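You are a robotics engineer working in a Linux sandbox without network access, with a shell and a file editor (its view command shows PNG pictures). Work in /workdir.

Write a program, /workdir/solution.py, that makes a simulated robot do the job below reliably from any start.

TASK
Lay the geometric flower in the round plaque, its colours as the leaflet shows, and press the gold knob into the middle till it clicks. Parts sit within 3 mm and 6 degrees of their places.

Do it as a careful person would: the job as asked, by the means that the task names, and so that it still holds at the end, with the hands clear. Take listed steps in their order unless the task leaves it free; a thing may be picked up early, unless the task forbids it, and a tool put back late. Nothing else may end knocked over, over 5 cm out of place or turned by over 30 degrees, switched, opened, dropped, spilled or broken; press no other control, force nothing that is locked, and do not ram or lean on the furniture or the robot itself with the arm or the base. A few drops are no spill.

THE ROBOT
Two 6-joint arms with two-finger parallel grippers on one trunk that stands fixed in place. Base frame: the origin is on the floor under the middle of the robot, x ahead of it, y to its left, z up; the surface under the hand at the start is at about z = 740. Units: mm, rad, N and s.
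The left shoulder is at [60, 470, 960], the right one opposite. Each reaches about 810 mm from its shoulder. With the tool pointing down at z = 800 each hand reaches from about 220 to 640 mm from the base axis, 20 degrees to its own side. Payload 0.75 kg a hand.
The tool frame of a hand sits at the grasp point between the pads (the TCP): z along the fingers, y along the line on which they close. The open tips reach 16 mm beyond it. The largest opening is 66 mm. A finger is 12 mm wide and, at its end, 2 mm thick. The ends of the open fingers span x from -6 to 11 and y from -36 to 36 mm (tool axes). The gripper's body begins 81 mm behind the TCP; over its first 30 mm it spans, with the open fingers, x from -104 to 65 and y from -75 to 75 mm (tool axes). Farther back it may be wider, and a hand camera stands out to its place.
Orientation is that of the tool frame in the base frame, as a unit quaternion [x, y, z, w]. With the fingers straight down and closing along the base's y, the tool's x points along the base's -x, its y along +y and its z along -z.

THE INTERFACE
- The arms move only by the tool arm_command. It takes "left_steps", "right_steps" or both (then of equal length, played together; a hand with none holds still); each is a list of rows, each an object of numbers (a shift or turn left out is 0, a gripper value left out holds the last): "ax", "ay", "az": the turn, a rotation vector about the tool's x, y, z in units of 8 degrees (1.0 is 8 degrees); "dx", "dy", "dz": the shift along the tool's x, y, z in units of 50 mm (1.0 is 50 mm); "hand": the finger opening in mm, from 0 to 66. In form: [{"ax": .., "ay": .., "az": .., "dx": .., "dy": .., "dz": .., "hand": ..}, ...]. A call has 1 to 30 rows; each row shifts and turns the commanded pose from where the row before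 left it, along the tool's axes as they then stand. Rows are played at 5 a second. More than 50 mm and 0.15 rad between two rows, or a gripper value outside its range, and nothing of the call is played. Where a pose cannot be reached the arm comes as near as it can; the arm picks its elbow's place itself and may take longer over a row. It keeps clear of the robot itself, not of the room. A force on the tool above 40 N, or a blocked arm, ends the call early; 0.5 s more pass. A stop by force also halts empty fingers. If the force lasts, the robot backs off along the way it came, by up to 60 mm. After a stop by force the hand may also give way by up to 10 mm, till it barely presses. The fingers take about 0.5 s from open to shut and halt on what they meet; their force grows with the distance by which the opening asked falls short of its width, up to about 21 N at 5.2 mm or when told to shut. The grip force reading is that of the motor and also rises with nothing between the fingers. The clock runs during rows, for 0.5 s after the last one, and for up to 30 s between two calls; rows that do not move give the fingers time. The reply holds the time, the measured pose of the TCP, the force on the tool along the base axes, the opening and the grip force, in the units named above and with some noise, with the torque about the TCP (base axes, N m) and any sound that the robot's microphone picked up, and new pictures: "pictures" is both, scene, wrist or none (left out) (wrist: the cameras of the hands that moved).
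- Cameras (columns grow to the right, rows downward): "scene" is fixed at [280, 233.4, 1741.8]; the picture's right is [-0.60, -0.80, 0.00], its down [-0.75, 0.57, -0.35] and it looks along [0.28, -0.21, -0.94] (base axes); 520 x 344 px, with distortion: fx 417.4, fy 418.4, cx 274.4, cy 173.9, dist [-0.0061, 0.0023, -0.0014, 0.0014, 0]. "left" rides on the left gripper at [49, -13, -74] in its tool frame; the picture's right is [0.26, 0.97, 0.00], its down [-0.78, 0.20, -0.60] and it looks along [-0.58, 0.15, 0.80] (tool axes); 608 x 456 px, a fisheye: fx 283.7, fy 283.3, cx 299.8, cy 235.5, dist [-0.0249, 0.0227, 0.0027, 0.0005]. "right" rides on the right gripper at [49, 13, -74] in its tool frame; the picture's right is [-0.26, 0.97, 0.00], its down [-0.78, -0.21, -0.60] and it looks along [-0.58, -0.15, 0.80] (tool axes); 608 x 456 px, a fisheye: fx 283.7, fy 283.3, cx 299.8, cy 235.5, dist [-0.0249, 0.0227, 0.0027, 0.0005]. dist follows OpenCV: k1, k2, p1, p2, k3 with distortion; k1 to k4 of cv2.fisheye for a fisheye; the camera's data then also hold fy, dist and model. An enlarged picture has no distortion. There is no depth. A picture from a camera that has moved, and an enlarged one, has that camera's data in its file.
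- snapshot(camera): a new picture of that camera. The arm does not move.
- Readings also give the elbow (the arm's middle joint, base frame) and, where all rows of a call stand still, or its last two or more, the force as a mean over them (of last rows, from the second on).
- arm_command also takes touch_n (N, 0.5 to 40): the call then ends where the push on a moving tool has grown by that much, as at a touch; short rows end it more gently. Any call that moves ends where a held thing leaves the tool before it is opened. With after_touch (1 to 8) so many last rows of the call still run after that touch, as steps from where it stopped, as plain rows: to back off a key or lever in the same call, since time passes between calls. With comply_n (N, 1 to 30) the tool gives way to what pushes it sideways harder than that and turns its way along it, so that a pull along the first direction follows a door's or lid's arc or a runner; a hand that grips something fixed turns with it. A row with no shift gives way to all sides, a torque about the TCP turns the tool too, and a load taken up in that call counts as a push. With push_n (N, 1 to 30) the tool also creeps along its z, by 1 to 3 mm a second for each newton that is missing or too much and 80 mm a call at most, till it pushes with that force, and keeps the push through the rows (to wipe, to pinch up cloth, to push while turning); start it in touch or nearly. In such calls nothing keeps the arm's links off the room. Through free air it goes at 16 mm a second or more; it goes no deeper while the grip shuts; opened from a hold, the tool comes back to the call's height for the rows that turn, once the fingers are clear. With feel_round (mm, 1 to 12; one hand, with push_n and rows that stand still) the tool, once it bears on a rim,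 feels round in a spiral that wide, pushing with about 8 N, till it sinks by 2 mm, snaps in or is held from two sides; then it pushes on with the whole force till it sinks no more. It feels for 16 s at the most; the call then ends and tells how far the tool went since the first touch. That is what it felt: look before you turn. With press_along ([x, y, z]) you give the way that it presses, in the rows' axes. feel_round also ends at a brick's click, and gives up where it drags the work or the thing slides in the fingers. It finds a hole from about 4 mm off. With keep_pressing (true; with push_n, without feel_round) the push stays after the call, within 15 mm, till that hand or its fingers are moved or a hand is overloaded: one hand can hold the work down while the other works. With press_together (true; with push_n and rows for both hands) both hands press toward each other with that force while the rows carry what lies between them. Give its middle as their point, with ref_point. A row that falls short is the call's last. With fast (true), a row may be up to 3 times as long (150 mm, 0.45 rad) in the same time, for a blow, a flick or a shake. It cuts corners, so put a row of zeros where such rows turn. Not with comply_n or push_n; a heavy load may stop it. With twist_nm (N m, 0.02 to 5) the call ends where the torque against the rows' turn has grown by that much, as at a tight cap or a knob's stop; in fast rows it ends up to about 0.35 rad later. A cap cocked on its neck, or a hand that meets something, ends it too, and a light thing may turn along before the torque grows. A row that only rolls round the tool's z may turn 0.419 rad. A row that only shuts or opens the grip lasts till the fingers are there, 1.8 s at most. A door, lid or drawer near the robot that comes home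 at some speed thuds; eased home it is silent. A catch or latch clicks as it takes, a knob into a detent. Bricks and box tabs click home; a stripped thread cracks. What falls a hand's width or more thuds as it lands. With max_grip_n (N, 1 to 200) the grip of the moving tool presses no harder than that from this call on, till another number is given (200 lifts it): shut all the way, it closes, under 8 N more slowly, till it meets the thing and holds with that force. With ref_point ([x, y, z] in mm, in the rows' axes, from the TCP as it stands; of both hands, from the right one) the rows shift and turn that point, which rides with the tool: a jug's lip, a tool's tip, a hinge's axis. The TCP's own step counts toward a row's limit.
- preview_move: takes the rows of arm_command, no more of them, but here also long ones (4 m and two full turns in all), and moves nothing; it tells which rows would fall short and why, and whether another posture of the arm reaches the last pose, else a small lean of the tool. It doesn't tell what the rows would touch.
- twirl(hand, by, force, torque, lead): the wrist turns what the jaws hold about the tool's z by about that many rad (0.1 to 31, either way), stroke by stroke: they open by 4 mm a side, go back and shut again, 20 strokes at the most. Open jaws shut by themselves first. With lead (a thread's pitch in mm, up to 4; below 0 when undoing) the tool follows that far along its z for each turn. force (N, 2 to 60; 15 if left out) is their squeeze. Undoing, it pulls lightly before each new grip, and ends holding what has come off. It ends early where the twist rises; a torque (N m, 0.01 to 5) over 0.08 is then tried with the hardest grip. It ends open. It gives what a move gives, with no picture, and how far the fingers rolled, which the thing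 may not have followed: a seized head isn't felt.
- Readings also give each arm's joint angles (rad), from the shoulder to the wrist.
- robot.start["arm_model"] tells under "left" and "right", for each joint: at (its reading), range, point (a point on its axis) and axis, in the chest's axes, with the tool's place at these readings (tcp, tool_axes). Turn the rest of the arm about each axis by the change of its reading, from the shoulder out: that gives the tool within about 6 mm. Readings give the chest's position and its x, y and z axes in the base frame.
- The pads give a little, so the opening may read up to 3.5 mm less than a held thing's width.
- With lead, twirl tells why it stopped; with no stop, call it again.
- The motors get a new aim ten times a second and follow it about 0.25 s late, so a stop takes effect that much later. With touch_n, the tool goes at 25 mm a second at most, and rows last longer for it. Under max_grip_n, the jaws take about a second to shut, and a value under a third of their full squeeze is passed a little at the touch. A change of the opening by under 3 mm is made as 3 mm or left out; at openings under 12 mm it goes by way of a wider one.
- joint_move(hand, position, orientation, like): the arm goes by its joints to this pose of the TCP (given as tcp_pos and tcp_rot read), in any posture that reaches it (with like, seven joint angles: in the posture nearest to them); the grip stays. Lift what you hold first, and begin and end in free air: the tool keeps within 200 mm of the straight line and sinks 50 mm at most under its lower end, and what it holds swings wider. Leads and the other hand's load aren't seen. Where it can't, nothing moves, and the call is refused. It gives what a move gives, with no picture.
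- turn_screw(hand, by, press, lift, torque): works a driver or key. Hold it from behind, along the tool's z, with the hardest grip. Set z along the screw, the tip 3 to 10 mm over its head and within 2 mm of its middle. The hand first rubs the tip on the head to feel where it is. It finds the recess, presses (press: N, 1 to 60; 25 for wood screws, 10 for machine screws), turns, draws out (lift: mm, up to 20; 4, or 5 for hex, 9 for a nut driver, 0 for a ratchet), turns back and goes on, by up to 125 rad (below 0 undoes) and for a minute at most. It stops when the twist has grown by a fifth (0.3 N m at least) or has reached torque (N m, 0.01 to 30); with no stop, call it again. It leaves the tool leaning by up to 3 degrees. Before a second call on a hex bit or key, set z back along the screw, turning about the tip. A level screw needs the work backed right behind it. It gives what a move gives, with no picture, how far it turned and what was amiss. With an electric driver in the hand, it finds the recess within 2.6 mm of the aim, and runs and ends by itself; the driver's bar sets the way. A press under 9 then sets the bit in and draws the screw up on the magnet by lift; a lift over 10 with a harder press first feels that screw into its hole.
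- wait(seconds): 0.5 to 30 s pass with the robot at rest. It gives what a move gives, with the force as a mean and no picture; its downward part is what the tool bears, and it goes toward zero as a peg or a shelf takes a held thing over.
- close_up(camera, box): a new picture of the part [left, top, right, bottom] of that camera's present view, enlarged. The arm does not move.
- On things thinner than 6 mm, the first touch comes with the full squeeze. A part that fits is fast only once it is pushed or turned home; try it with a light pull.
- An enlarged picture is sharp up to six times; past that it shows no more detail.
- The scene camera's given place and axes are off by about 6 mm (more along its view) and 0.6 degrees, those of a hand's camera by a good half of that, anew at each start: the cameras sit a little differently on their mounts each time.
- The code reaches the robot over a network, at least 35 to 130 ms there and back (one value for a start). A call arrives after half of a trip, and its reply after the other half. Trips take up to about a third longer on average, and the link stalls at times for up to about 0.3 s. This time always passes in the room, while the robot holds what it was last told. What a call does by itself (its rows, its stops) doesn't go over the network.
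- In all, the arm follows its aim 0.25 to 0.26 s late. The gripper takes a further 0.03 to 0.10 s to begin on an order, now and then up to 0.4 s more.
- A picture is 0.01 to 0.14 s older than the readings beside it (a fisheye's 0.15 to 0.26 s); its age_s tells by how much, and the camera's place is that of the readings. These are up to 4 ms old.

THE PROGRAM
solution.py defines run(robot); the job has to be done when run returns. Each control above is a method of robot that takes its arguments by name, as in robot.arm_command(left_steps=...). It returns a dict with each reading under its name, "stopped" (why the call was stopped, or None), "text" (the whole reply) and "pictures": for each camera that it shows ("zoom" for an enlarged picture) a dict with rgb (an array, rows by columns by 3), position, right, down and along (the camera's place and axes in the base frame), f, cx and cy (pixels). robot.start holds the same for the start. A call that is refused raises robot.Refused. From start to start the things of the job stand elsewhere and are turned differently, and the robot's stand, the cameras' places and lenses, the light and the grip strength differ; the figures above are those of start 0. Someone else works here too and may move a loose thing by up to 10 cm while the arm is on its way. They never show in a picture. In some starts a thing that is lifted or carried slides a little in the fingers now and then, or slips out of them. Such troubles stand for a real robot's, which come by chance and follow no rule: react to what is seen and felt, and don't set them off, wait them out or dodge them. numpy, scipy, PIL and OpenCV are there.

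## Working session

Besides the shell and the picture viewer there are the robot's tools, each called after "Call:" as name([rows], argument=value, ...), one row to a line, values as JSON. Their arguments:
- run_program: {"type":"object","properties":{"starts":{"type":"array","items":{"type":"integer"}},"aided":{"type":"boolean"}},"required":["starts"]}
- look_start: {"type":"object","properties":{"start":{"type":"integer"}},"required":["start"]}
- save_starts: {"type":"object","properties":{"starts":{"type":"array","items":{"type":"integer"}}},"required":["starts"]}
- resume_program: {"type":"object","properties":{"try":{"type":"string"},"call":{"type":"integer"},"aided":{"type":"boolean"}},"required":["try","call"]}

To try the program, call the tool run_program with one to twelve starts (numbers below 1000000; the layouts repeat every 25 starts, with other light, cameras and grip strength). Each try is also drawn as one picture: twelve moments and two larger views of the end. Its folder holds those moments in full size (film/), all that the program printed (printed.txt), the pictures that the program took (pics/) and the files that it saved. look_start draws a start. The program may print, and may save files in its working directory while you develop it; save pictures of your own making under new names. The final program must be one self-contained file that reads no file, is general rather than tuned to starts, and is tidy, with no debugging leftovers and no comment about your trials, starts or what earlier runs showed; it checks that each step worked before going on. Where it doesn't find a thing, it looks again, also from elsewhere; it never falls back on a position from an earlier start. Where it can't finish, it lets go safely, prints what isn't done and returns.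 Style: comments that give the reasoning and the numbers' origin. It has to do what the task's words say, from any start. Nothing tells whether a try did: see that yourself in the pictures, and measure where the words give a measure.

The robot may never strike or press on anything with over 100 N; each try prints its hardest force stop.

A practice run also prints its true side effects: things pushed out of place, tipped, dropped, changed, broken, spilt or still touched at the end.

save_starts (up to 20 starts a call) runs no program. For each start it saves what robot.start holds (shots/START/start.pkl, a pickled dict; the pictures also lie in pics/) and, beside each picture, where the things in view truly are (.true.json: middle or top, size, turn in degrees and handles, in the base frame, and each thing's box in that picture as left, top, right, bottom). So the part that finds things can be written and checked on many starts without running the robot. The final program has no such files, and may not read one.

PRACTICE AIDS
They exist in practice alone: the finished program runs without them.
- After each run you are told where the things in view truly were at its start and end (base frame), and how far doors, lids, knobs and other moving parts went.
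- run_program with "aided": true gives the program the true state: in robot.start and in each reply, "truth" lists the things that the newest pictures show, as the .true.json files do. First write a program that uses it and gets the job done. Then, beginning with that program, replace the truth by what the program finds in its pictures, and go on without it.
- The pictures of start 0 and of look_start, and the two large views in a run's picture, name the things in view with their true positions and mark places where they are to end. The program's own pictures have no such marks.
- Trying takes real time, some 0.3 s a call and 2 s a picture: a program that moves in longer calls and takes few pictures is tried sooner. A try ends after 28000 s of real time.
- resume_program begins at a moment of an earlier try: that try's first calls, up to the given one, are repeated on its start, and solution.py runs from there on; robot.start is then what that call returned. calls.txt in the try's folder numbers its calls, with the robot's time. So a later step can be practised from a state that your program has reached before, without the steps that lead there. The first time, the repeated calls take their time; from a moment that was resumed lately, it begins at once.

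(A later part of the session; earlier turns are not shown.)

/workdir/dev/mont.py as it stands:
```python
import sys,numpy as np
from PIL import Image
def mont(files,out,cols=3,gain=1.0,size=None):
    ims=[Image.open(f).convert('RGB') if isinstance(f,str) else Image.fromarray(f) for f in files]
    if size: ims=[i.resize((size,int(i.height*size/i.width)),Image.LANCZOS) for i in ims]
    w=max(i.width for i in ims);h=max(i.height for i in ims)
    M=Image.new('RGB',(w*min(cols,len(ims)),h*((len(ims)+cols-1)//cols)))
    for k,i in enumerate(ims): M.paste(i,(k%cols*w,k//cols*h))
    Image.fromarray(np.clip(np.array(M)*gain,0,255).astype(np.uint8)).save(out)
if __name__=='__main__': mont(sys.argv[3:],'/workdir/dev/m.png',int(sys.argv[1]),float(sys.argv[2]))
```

```bash
cd /workdir/runs; python3 - <<'EOF'
import os,re
for s in (190,197,198):
    d=f'080_start{s}'
    L=[l.split() for l in open(d+'/calls.txt') if l[0].isdigit()]
    names=[l[3] for l in L]
    idx=[i for i in range(len(L)-3) if names[i]=='snapshot' and names[i+1:i+4]==['close_up']*3]
    print(s,[(L[i][0],L[i][1]) for i in idx])
    P=sorted(f for f in os.listdir(d+'/pics') if f.endswith('png'))
    print(' '.join(p[:-4] for p in P))
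EOF
```

```text
190 [('9', '9.4'), ('69', '103.1'), ('102', '154.1'), ('372', '583.5'), ('471', '736.2'), ('521', '800.2'), ('539', '822.0'), ('545', '823.4'), ('593', '893.5')]
000_left 000_right 000_scene 008_scene 009_zoom 010_scene 011_zoom 012_zoom 013_zoom 014_zoom 018_left 020_left 023_left 026_left 029_left 031_left 034_left 042_left 047_scene 048_zoom 051_right 054_right 057_right 060_right 063_right 065_right 068_right 075_right 080_scene 081_zoom 082_scene 083_zoom 084_scene 085_zoom 086_zoom 087_zoom 095_left 100_right 121_scene 122_zoom 123_scene 124_zoom 125_zoom 126_zoom 129_left 133_left 141_zoom 142_left 145_zoom 146_left 157_left 159_left 163_left 172_zoom 173_left 176_zoom 177_left 187_left 190_left 193_left 201_zoom 202_left 204_zoom 205_left 216_left 219_left 222_left 231_zoom 232_left 235_zoom 236_left 246_left 248_left 251_left 259_zoom 260_left 262_zoom 263_left 275_left 277_left 281_left 288_zoom 289_left 291_zoom 292_left 303_left 309_right 312_right 319_zoom 320_right 323_zoom 324_right 330_zoom 331_right 333_zoom 334_right 344_right 347_right 350_right 357_zoom 358_right 360_zoom 361_right 371_right 373_right 377_right 386_zoom 387_right 390_zoom 391_right 400_zoom 401_right 403_zoom 404_right 414_scene 415_zoom 416_scene 417_zoom 418_zoom 419_zoom 422_right 428_right 431_right 439_zoom 440_right 443_zoom 444_right 453_right 455_right 459_right 466_zoom 467_right 469_zoom 470_right 485_right 487_right 490_right 497_zoom 498_right 500_zoom 501_right 513_right 517_scene 518_zoom 519_scene 520_zoom 521_zoom 522_zoom 525_left 529_left 536_zoom 537_left 539_zoom 540_left 548_zoom 549_left 552_zoom 553_left 564_left 568_scene 569_zoom 570_scene 571_zoom 572_zoom 573_zoom 576_right 586_scene 587_zoom 588_scene 589_zoom 590_zoom 591_zoom 592_scene 593_zoom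 594_scene 595_zoom 596_zoom 597_zoom 603_left 607_right 641_scene 642_zoom 643_scene 644_zoom 645_zoom 646_zoom
197 [('9', '9.7'), ('67', '103.0'), ('102', '158.7'), ('448', '705.6'), ('485', '756.2'), ('506', '782.5'), ('512', '784.2'), ('546', '833.9'), ('593', '905.7')]
000_left 000_right 000_scene 008_scene 009_zoom 010_scene 011_zoom 012_zoom 013_zoom 014_zoom 018_left 020_left 023_left 026_left 029_left 031_left 034_left 041_left 046_scene 047_zoom 050_right 053_right 056_right 059_right 062_right 064_right 067_right 073_right 078_scene 079_zoom 080_scene 081_zoom 082_scene 083_zoom 084_zoom 085_zoom 093_left 098_right 122_scene 123_zoom 124_scene 125_zoom 126_zoom 127_zoom 130_left 134_left 142_zoom 143_left 145_zoom 146_left 158_left 160_left 164_left 172_zoom 173_left 176_zoom 177_left 187_left 190_left 193_left 201_zoom 202_left 204_zoom 205_left 216_left 219_left 222_left 230_zoom 231_left 233_zoom 234_left 244_left 246_left 249_left 257_zoom 258_left 260_zoom 261_left 272_left 274_left 277_left 285_zoom 286_left 288_zoom 289_left 299_left 304_right 307_right 316_zoom 317_right 319_zoom 320_right 333_zoom 334_right 336_zoom 337_right 348_right 350_right 353_right 360_zoom 361_right 364_zoom 365_right 377_right 379_right 384_right 391_zoom 392_right 395_zoom 396_right 408_right 410_right 413_right 421_zoom 422_right 425_zoom 426_right 435_right 437_right 440_right 448_zoom 449_right 451_zoom 452_right 462_right 465_right 469_right 476_zoom 477_right 479_zoom 480_right 491_right 495_scene 496_zoom 497_scene 498_zoom 499_zoom 500_zoom 503_left 507_left 514_zoom 515_left 518_zoom 519_left 529_left 533_scene 534_zoom 535_scene 536_zoom 537_zoom 538_zoom 541_left 554_scene 555_zoom 556_scene 557_zoom 558_zoom 559_zoom 560_scene 561_zoom 562_scene 563_zoom 564_zoom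 565_zoom 571_left 575_right 595_scene 596_zoom 597_scene 598_zoom 599_zoom 600_zoom 606_left 610_right 643_scene 644_zoom 645_scene 646_zoom 647_zoom 648_zoom
198 [('9', '9.9'), ('67', '100.6'), ('101', '154.8'), ('313', '491.6'), ('458', '704.5'), ('506', '765.6'), ('523', '785.3'), ('529', '786.8'), ('566', '839.8'), ('614', '910.1')]
000_left 000_right 000_scene 008_scene 009_zoom 010_scene 011_zoom 012_zoom 013_zoom 014_zoom 018_left 020_left 023_left 025_left 028_left 031_left 034_left 041_left 046_scene 047_zoom 050_right 053_right 056_right 059_right 062_right 064_right 067_right 073_right 078_scene 079_zoom 080_scene 081_zoom 082_scene 083_zoom 084_zoom 085_zoom 093_left 098_right 121_scene 122_zoom 123_scene 124_zoom 125_zoom 126_zoom 129_left 133_left 141_zoom 142_left 145_zoom 146_left 158_left 160_left 164_left 172_zoom 173_left 175_zoom 176_left 187_left 190_left 193_left 201_zoom 202_left 205_zoom 206_left 217_left 219_left 222_left 230_zoom 231_left 234_zoom 235_left 246_left 249_left 252_left 260_zoom 261_left 263_zoom 264_left 273_left 276_left 279_left 287_zoom 288_left 291_zoom 292_left 301_left 307_right 311_right 320_zoom 321_right 323_zoom 324_right 334_right 337_right 340_right 353_scene 354_zoom 355_scene 356_zoom 357_zoom 358_zoom 361_right 364_right 371_zoom 372_right 375_zoom 376_right 386_right 388_right 391_right 399_zoom 400_right 403_zoom 404_right 416_right 418_right 421_right 428_zoom 429_right 432_zoom 433_right 444_right 446_right 449_right 456_zoom 457_right 459_zoom 460_right 471_right 473_right 476_right 484_zoom 485_right 488_zoom 489_right 500_right 504_scene 505_zoom 506_scene 507_zoom 508_zoom 509_zoom 512_left 516_left 523_zoom 524_left 526_zoom 527_left 536_zoom 537_left 539_zoom 540_left 549_left 553_scene 554_zoom 555_scene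 556_zoom 557_zoom 558_zoom 561_left 570_scene 571_zoom 572_scene 573_zoom 574_zoom 575_zoom 576_scene 577_zoom 578_scene 579_zoom 580_zoom 581_zoom 587_left 591_right 614_scene 615_zoom 616_scene 617_zoom 618_zoom 619_zoom 625_left 629_right 663_scene 664_zoom 665_scene 666_zoom 667_zoom 668_zoom
```

```bash
cd /workdir; sed -n 1850,2280p solution.py
```

```text
        if abs(wrap(seen.yaw - pose.yaw)) < 0.25:
            # Only a changed tilt can put the grasp out of reach, and the tilt is the least certain part of the pose.
            return seen if arm.reaches(seen @ grasp.approach, 0.005) else Pose(pose.R, seen.p), grasp, seat
        pose = seen
    raise Trouble(f"a {kind.name} has been turned")


def pick(table, arm, kind, pose, grasp):
    """From just above a part, take it and lift it."""
    target = pose @ grasp.approach
    table.botched.append(target)  # till the part is between the fingers
    arm.steer(target.shifted(EZ * 14), grip=grasp.opening)
    arm.steer(target, step=5)
    # Friction makes small corrections overshoot, so a small miss is let be. Too low holds better than too high,
    # and matters only in a pocket, where the fingertips have to stay over the rim.
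    for _ in range(3):
        miss = arm.pose.p - target.p + 0.7 * EZ
        if np.linalg.norm(miss[:2] if grasp.lengthwise and miss[2] < 0 else miss) > 2.7 and not arm.rests:
            arm.steer(target)
    if arm.pose.p[2] > target.p[2] + 3.5:
        raise Trouble(f"a {kind.name} or something beside it is under a finger")
    middle = arm.pose.inv()(pose([0, 0, TIP_HEIGHT]))
    arm.clasp()
    # The pads give by up to 3.5 mm.
    if not kind.width - 5 < arm.width < (60 if grasp.lengthwise else kind.width + 3):
        raise Trouble(f"a {kind.name} did not come between the fingers")
    table.botched.pop()
    R = grasp.hold.R.T
    arm.load = Load(kind, Pose(R, (middle * [1, grasp.lengthwise, 1]) - R @ EZ * TIP_HEIGHT), pose)
    table.lift(arm)


def see_load(arm):
    """Measure anew how the part sits, as it may have slid. False if it sits askew or too deep between the pads."""
    load = arm.load
    if not is_holding(arm):
        raise Trouble(f"a {load.kind.name} slipped out of the fingers")
    picture = arm.look(BETWEEN_FINGERS)
    pose, share = measure_held(picture, load.kind, load.pose, load.bumped)
    if share > 0.5:
        load.pose = pose
    return share > 0.4 and fingers_height(load.pose.inv()) > POCKET_DEPTH / 2


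def insert(table, arm, seat):
    """Bring the held part to the floor of its pocket, by the seat's way. Returns whether it went in.

    Part and plaque are measured by the same camera from the same place, so the camera's errors cancel.
    """
    nose = EX * seat.nose * seat.length

    def tool(*stage):
        return plaque @ seat.pose(*stage) @ arm.load.pose.inv()

    def part():
        return (plaque @ seat.place).inv() @ arm.pose @ arm.load.pose

    def point():
        return part()(nose) - nose

    def hover(height, slack):
        for _ in range(4):
            if apart(arm.pose.p, tool(1, 1, -height).p) < slack:
                return True
            arm.steer(tool(1, 1, -height))
        return apart(arm.pose.p, tool(1, 1, -height).p) < slack + 0.7

    plaque = table.plaque
    table.unsure.add(seat.index)  # a part that slips from here on may fall right into its pocket
    table.travel(arm, tool(1, 1, -20))
    if not see_load(arm):
        return False
    plaque = table.see_plaque(arm.look())
    # The laid parts stand 11 mm high, with 4 mm or more between them and the next one.
    if not hover(18, 4):
        return False
    arm.steer(tool(1, 1, -4))
    see_load(arm)
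    plaque = table.see_plaque(arm.look())
    if not hover(4, 1.3):
        return False
    arm.load.bumped = True
    # The point dips in and is pushed forward. A few newtons guide the part, and do not turn it in the pads.
    ahead = (plaque @ seat.place).R[:, 0] * seat.nose
    arm.steer(tool(1, 1, min(3.5, seat.tilt * seat.length)), force=NO_FORCE, step=3)
    if point()[2] > -1.2:
        arm.steer(tool(1, 1, 3), force=-1.5 * EZ)
    arm.steer(tool(1, 0, 4), force=2.5 * ahead - 1.5 * EZ, step=2)
    for down in (3, 6):
        if apart(point(), np.zeros(2)) > 5:
            return False  # the point has not caught in the pocket's corner
        arm.steer(tool(0.75, 0, 5), tool(0.5, 0, POCKET_DEPTH), force=2.5 * ahead - down * EZ, step=2)
        if part().p[2] < -POCKET_DEPTH / 2:
            break
    if apart(point(), np.zeros(2)) > 3.5:
        return False
    arm.steer(tool(0.25, 0, POCKET_DEPTH), tool(0, 0, POCKET_DEPTH), force=ahead - 5 * EZ)
    # With one end on the rim, its middle stays half a pocket's depth too high.
    return part().p[2] < -POCKET_DEPTH / 2 - 0.5


SPINS = sorted(np.arange(-6, 7) * 0.5, key=abs)


def free_spots(table, arm):
    """Bare places on the table near an arm: first those well off the plaque, which may have been moved."""
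    spots = [np.array([x, y * arm.sign, TABLE_Z]) for x in range(280, 420, 25) for y in range(120, 440, 25)]
    # A part reaches 37 mm from its middle, and the open fingers as far.
    spots = [spot for spot in spots
             if apart(spot, table.plaque.p) > PLAQUE_RADIUS + 60 and apart(spot, arm.shoulder) > 310
             and np.linalg.norm(table.wood - spot[:2], axis=1).min(initial=99) > 40
             and all(apart(spot, pose.p) > 75 for _, pose in table.loose)]
    return sorted(spots, key=lambda spot: (apart(spot, table.plaque.p) < PLAQUE_RADIUS + 130, apart(spot, arm.pose.p)))


def put_down(table, arm, taker):
    """Lay the held part where the taker can best take it, or, failing that, where it lay; returns that pose.

    For the other arm, it has to lie as near to it as may be and point at it, so that its hand can lean.
    """
    load = arm.load
    load.put_downs += 1
    hold, yaw = load.pose.inv(), (arm.pose @ load.pose).yaw - arm.bearing(arm.pose.p)
    spots, spins = free_spots(table, arm) if load.put_downs == 1 else [], [yaw + spin for spin in SPINS]
    if taker is not arm:
        spots, spins = sorted(spots, key=lambda spot: apart(spot, taker.shoulder)), (0, math.pi)
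    # A part that lay tilted may have to be let go so, on its edge, for the hand's body to clear the table.
    tilted = Pose(turn(-EZ * load.origin.yaw) @ load.origin.R, EZ * load.origin.tilt * load.kind.width / 2)
    places = (Pose.flat(*spot, taker.bearing(spot) + spin) @ tilt
              for tilt in (Pose(), tilted) for spot in spots for spin in spins)
    place = next((p for p in places if body_is_clear(p @ hold, TABLE_Z + 6) and arm.reaches(p @ hold, 0.1)
                  and body_keeps_off(p @ hold, table.plaque, table.loose)), load.origin)
    table.travel(arm, place @ hold)
    arm.steer((place @ hold).shifted(EZ * 8))
    arm.steer(place @ hold, force=-2 * EZ, step=4)
    table.let_go(arm)
    return place


def take_askew(table, arm, kind, rough, pictures):
    """Take a part that lies on its side or leans on something, across the narrow way of its patch of colour."""
    floor = table.support(rough.p)
    patch = find_patch(pictures, kind.colour, np.r_[rough.p[:2], floor + 10], table.known_parts())
    if patch is None:
        raise Trouble(f"a {kind.name} is not where it was seen")
    middle, yaw, width = patch
    bearing = arm.bearing(middle)
    target = arm.tips_at(np.r_[middle[:2], floor + 9], bearing + wrap(yaw - bearing, math.pi), 0.03)
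    table.travel(arm, target, min(66, width + 22))
    arm.steer(target.shifted(EZ * 32))
    arm.steer(target.shifted(EZ * 16))
    if arm.feel_down(16):
        arm.steer(arm.pose.shifted(EZ * 2), force=NO_FORCE)
    arm.clasp()
    arm.load = Load(kind, target.inv() @ Pose.flat(*middle[:2], floor, yaw), rough)
    if not is_holding(arm):
        raise Trouble(f"a {kind.name} did not come between the fingers")
    arm.steer(raised(arm.pose, CARRY_Z + 10), step=12)


def find_room(table, arm, leans, point, height):
    """Tool poses with all of these leans that keep a point of the tool at a height over one bare place."""
    for spot, spin in itertools.product(free_spots(table, arm), SPINS):
        upright = tool_axes(arm.bearing(spot) + spin)
        tools = [Pose(upright @ turn(lean), spot + EZ * height) @ Pose(p=-point) for lean in leans]
        if all(arm.reaches(tool, 0.1) and arm.reaches(raised(tool, CARRY_Z + 10), 0.1)
               and body_keeps_off(tool, table.plaque, table.loose) for tool in tools):
            return tools
    raise Trouble("there is no room to lay a part down")


def set_down(table, arm, tool):
    """Feel down toward this pose with a part that may stand out of the fingers by any length, and let it go."""
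    arm.steer(raised(tool, CARRY_Z + 10), step=30)
    arm.steer(tool.shifted(EZ * 24))
    arm.feel_down(26)
    arm.steer(arm.pose, force=NO_FORCE)
    arm.set_grip(arm.width + 9)
    arm.load, table.stale = None, True


def lay_flat(table, arm):
    """Set a part that lay askew on the bare table, where it can be found again lying flat.

    Held by its faces, it is let go at a lean of 43 degrees: a part on its side tips over from 34 degrees on.
    """
    lean = 0.75 * arm.sign if arm.width < KNOB_HEIGHT else 0.0
    set_down(table, arm, *find_room(table, arm, [EX * lean], FINGERTIP, 8))
    arm.steer(arm.pose @ Pose(p=-35 * EZ))


def turn_over(table, arm):
    """Stand the knob, held upside down, on its foot: two strokes of 84 degrees about the fingers' closing line.

    By where its weight lies, it falls from its dome onto its side from 63 degrees on, and then onto its foot.
    """
    tools = find_room(table, arm, np.outer(np.linspace(-0.73, 0.73, 7), EY), PAD, Knob.DOME + PART_HEIGHT / 2)
    set_down(table, arm, min(tools, key=lambda tool: (tool @ arm.load.pose).tilt))
    start, end, up = tools[0], tools[-1], EZ * 10
    for _ in range(2):
        arm.steer(arm.pose.shifted(up), start.shifted(up), grip=50)
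        arm.steer(start, step=4)
        arm.clasp()
        if abs(arm.width - KNOB.width) > 5:
            raise Trouble(f"a {KNOB.name} did not come between the fingers")
        arm.steer(start.shifted(up), end.shifted(up))
        arm.steer(end, force=NO_FORCE, step=4)
        arm.set_grip(50)


def choose_part(table, kind):
    """Take a loose part off the list: one on the plaque first, else the nearest."""
    def misses(pose):
        return sum(apart(pose.p, place) < SAME_PLACE for place in table.missed)

    def candidates():
        return [pose for other, pose in table.loose if other is kind]

    if all(misses(pose) > 1 for pose in candidates()):
        for picture in table.lookouts():
            spotted = spot_parts(picture, kind.colour, WORK_X, picture.pose.p[1] + np.array([-260, 260]), BOARD_Z)
            table.add_loose([(other, pose) for other, pose, _ in spotted], picture.pose.p)
            if any(misses(pose) <= 1 for pose in candidates()):
                break
    if not candidates():
        raise Trouble(f"no loose {kind.name} is in sight and within reach")
    rough = min(candidates(), key=lambda pose: (misses(pose), -table.support(pose.p), table.distance(pose.p)))
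    table.loose = [(other, pose) for other, pose in table.loose if pose is not rough]
    return rough


def plan_grasp(table, arm, kind, pose):
    """The grasp for a part, and the seat that it leads into; no seat if the part has to be laid down nearer first."""
    plans = []
    # The far pockets leave least choice of grasp, so they get the near parts, which leave most.
    pockets = sorted(table.open_pockets(kind), key=lambda k: -apart(table.pocket(k).p, arm.shoulder))
    for rank, index in enumerate(pockets):
        seats = all_seats(kind, index)
        grasp, direct, cost = choose_grasp(arm, kind, pose, table.known_parts(), table.plaque, seats, table.botched)
        covered = any(apart(other.p, table.pocket(index).p) < 35 for _, other in table.loose)
        plans.append((cost + 0.5 * rank + 9 * covered, grasp, direct, seats))
    cost, grasp, direct, seats = min(plans, key=lambda plan: plan[0])
    if grasp is None:
        raise Trouble(f"a {kind.name} lies out of reach")
    return grasp, best_seat(arm, table.plaque, seats, grasp.hold) if direct else None


def locate(table, arm, kind, rough):
    """A part's pose from 70 mm above, and if need be from the side too. One that lies askew is laid flat instead."""
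    pictures, table.upside_down = [], False
    for aside in (0, 1.3 * arm.sign):
        above = arm.reaching(arm.short_of(rough.p + EZ * 70), arm.bearing(rough.p) + aside, 0.03)
        table.travel(table.use(arm), above, 66)
        pictures.append(arm.look())
        pose = table.find(pictures[-1], kind, rough, 70)
        if pose:
            # If what was found is a neighbour, the part that was looked for takes its place on the list.
            table.loose = [(other, rough if other is kind and apart(place.p, pose.p) < SAME_PLACE else place)
                           for other, place in table.loose]
            return pose
    take_askew(table, arm, kind, rough, pictures)
    lay_flat(table, arm)
    return None


def lay(table, kind):
    """Bring one loose part of a kind into one of its pockets.

    If it does not go in as it is held, it is laid down and taken afresh, and after that passed to the other arm.
    """
    rough = choose_part(table, kind)
    first = table.nearest_arm(rough.p)
    second = table.other(first)
    for arm, taker in ((first, first), (first, second), (second, second), (second, first), (first, first)):
        table.missed.append(rough.p)  # till it is in the hand; after a trouble, another part is then tried first
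        pose = locate(table, arm, kind, rough)
        if pose is None:
            return
        pose, grasp, seat = close_in(table, arm, kind, pose)
        pick(table, arm, kind, pose, grasp)
        table.missed.pop()
        if table.upside_down:
            turn_over(table, arm)
            return
        if kind is KNOB:
            table.clicks_before_knob = table.link.clicks
        if seat and any(insert(table, arm, seat) for _ in range(3)):
            table.let_go(arm)
            table.check_pocket(arm, seat.index)
            if seat.index not in table.seated:
                raise Trouble(f"a {kind.name} does not lie in its pocket")
            return
        rough = put_down(table, arm, taker)
    raise Trouble(f"a {kind.name} does not go into its pocket")


def press_knob(table):
    """Press on the seated knob with closed fingertips, harder and harder, till it clicks. True if it has."""
    if table.clicked:
        return True
    arm = table.use(min(table.arms, key=lambda arm: (arm in table.parked, apart(table.plaque.p, arm.shoulder))))
    table.travel(arm, arm.tips_at(table.plaque.p + EZ * 50, None, 0.1), 66)
    dome = arm.tips_at(table.see_plaque(arm.look())(EZ * (KNOB_HEIGHT - POCKET_DEPTH)), None, 0.1)
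    arm.steer(dome.shifted(EZ * 12), grip=0)
    for _ in range(3):
        arm.steer(dome.shifted(EZ * 5))
        if apart(arm.pose.p, dome.p) < 1.5:
            break
    arm.steer(dome, force=-3 * EZ, step=3)
    # Push fits take 5 to 45 N, and the robot stops by itself at 40. Fingers that sink by 8 mm have slid off the dome.
    for force in range(8, 60, 4):
        arm.steer(arm.pose, force=-force * EZ)
        if table.clicked or arm.force[2] > 37 or arm.pose.p[2] < dome.p[2] - 8:
            break
    table.let_go(arm)
    table.stale = True
    return table.clicked


# ---------------------------------------------------------------- The job

def free_hands(table):
    """Lay down what a hand still holds, and bring the fingers clear of the work."""
    for arm in table.arms:
        if is_holding(arm) and arm.load.put_downs < 2:
            put_down(table, arm, arm)
        elif arm not in table.parked:
            table.let_go(arm)


def persist(table, tries, step, *arguments):
    """Repeat a step till it says that it is done. After any trouble, free the hands and look afresh."""
    troubles = 0
    for _ in range(tries):
        try:
            if table.stale:
                free_hands(table)
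                table.survey()
            if step(table, *arguments):
                return
            troubles = 0
        except FAULTS as trouble:
            print("Looking again:", trouble)
            troubles, table.stale = troubles + 1, True
            if troubles >= min(tries, 10):  # by then each part of a kind has been tried three times
                raise
    raise Trouble("a step did not come to its end")


def read_leaflet(table):
    """Learn which colour belongs in which pocket. The plaque looks the same after a sixth of a turn."""
    y = table.plaque.p[1]

    def pictures():
        yield table.scene.look(leaflet_plane(y)([(up, across, 0) for up in PAGE_X for across in PAGE_Y]))
        yield table.scene.look()
        yield from table.lookouts()

    for picture in pictures():
        flower = read_flower(picture, y)
        if flower:
            yaw, table.pattern = flower
            table.plaque = nearest_turn(table.plaque, yaw)
            return True
    raise Trouble("the leaflet cannot be read")


def calibrate_arm(table, arm):
    """A plaque that was moved meanwhile would pass for an error of the arm, so it is looked for once more."""
    calibrate(table.use(arm), table.plaque)
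    if apart(table.find_plaque()[0].p, table.plaque.p) > 6:
        raise Trouble("the plaque has been moved")
    return True


def lay_next(table, kinds):
    """Lay one more part, in the leaflet's order: the inner ring, the outer one, the knob. True when none is left."""
    kind = next((kind for kind in kinds if table.open_pockets(kind)), None)
    if kind is None:
        return True
    if draw_in(table):
        lay(table, kind)
    return False


def fill_in(table):
    """Check all pockets from above, and lay what is missing or has come out."""
    table.stale = True
    persist(table, 14, lay_next, KINDS)


def make_flower(table):
    persist(table, 4, read_leaflet)
    for arm in table.arms:
        persist(table, 4, calibrate_arm, arm)
    table.align()
    persist(table, 45, lay_next, PETALS)  # each part may take three rounds or so
    fill_in(table)  # the knob
    fill_in(table)  # a petal that the knob has pushed out on its way in
    persist(table, 4, press_knob)
    fill_in(table)


def put_back(table):
    table.stale = True
    persist(table, 6, push_back)


def withdraw(table):
    """Whatever went before, the hands end empty and folded away."""
    free_hands(table)
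    table.fold()


def run(robot):
    table = Table(robot)
    for stage, failure in ((make_flower, "Giving up"), (put_back, "The plaque is not back in its place"),
                           (withdraw, "The hands may not be clear")):
        try:
            stage(table)
        except FAULTS as trouble:
            print(f"{failure}: {trouble}")
    missing = [kind.name for kind in KINDS for _ in table.open_pockets(kind)]
    if missing or not table.pattern:
        print("Not laid:", ", ".join(missing) or "all parts")
    if not table.clicked:
        print("The knob has not clicked.")
    elif not missing:
        print("The flower is laid and the knob has clicked.")
```

```bash
cd /workdir/dev; R=/workdir/runs; sed -n 514,548p $R/080_start197/calls.txt | tr '\n' ';'; echo; python3 mont.py 3 1.3 $R/080_start190/pics/391_right.png $R/080_start190/pics/404_right.png $R/080_start190/pics/415_zoom.png $R/080_start198/pics/340_right.png $R/080_start198/pics/354_zoom.png $R/080_start198/pics/358_zoom.png $R/080_start197/pics/571_left.png $R/080_start197/pics/575_right.png $R/080_start197/pics/595_scene.png
```

```text
514 784.5 s close_up;515 785.1 s close_up;516 787.6 s arm_command;517 790.2 s arm_command;518 792.6 s arm_command;519 795.2 s arm_command;520 797.0 s arm_command;521 797.1 s snapshot;522 798.8 s arm_command;523 801.2 s arm_command;524 803.0 s arm_command;525 803.1 s snapshot;526 804.8 s arm_command;527 807.2 s arm_command;528 808.8 s arm_command;529 810.4 s arm_command;530 812.0 s arm_command;531 813.6 s arm_command;532 815.2 s arm_command;533 816.8 s arm_command;534 818.4 s arm_command;535 820.0 s arm_command;536 821.4 s arm_command;537 822.8 s arm_command;538 824.2 s arm_command;539 825.6 s arm_command;540 828.6 s arm_command;541 829.4 s joint_move;542 832.6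 s arm_command;543 833.4 s joint_move;544 833.5 s snapshot;545 833.8 s close_up;546 833.9 s snapshot;547 834.0 s close_up;548 834.2 s close_up;
```

View /workdir/dev/m.png

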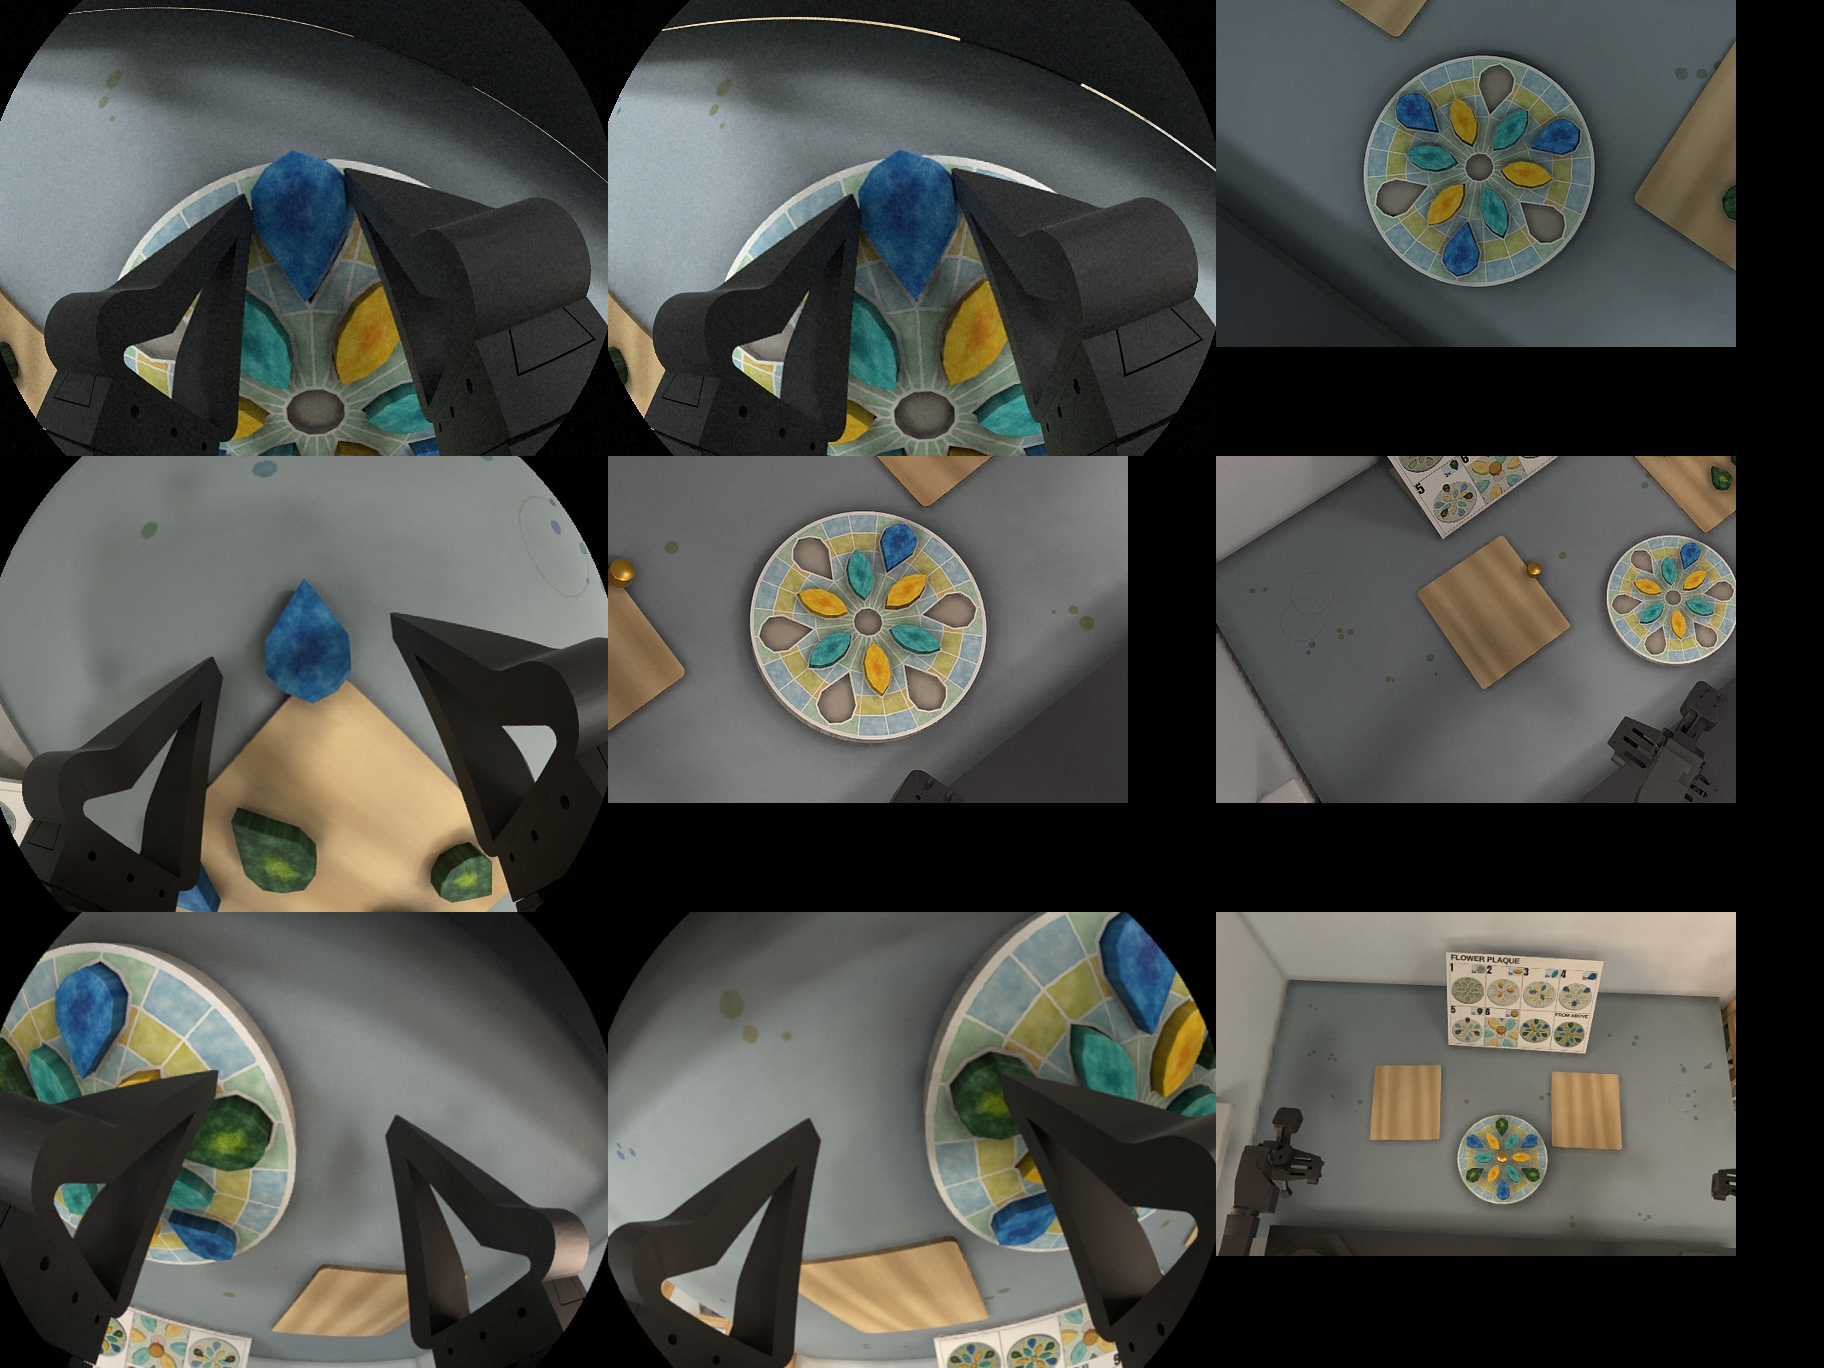

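```bash
cd /workdir; cmp solution.py runs/080_start201/solution.py && cmp solution.py runs/079_start177/solution.py && echo same; grep -n 'open(\|pickle\|truth\|imread\|np\.load\|import os' solution.py; ls runs/079_start189/pics | grep png | head -24 | tr '\n' ' '; cd dev; R=/workdir/runs/079_start189/pics; python3 mont.py 3 1.4 $(ls $R/*_left.png | sed -n 4,9p)
```

```text
same
000_left.png 000_right.png 000_scene.png 008_scene.png 009_zoom.png 010_scene.png 011_zoom.png 012_zoom.png 013_zoom.png 014_zoom.png 018_left.png 020_left.png 023_left.png 026_left.png 029_left.png 031_left.png 034_left.png 041_left.png 049_scene.png 050_zoom.png 051_scene.png 052_zoom.png 053_zoom.png 054_zoom.png 
```

View /workdir/dev/m.png

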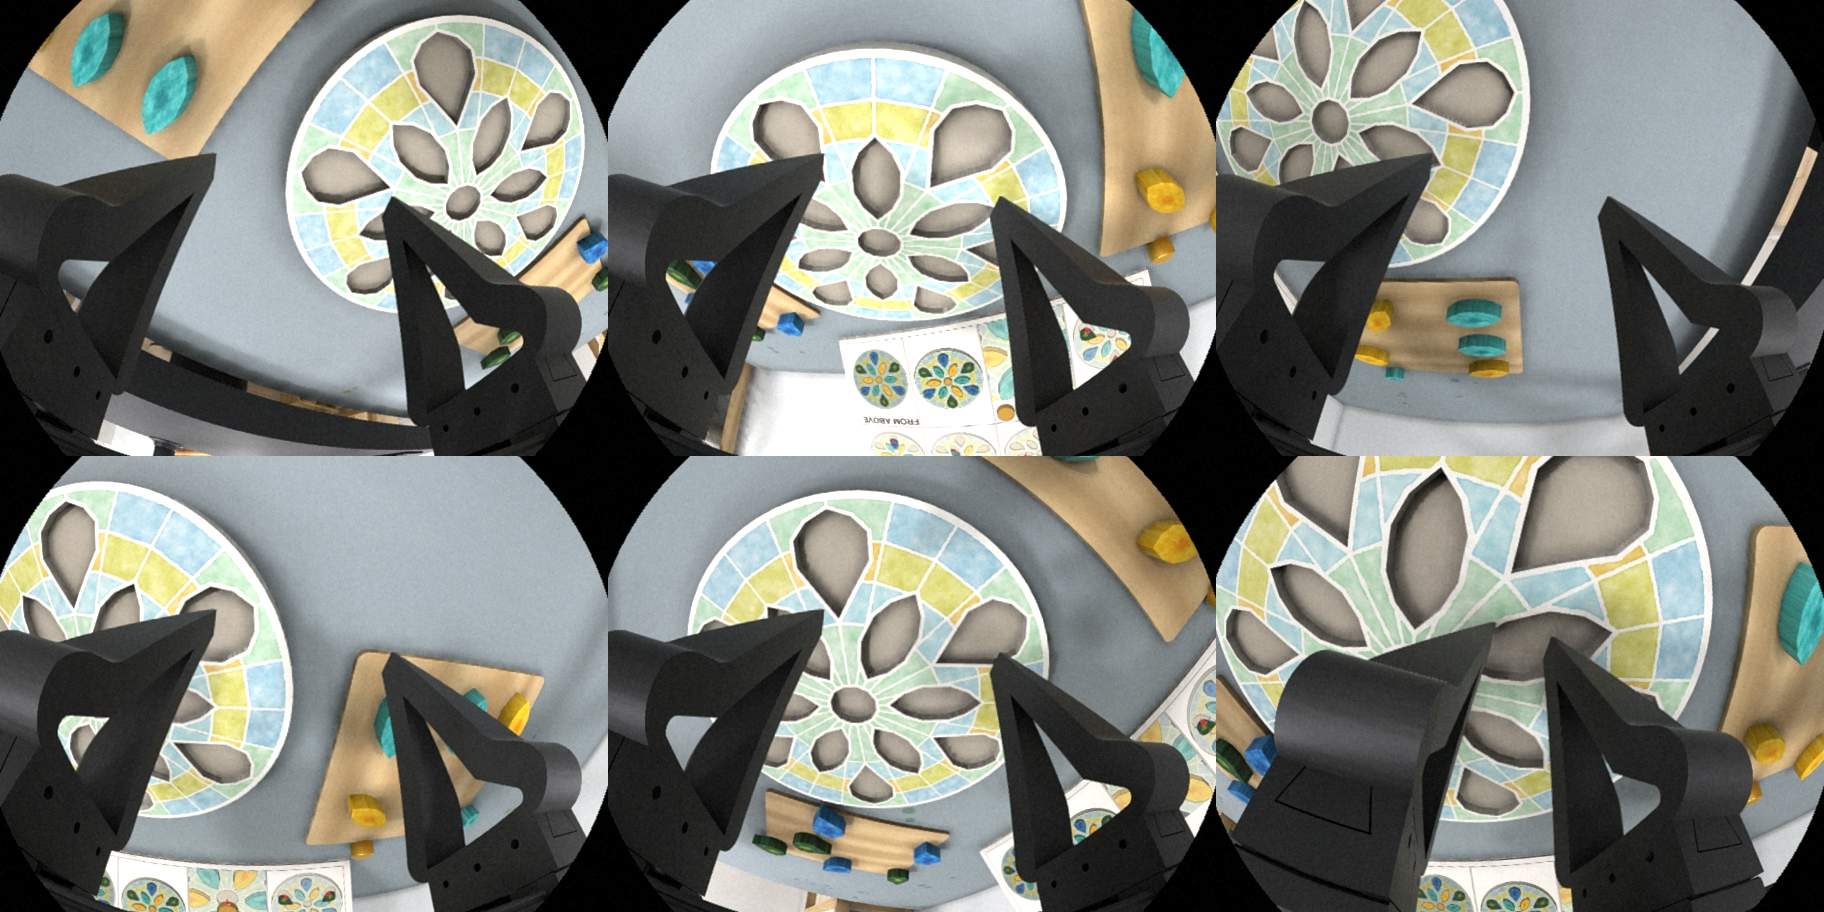

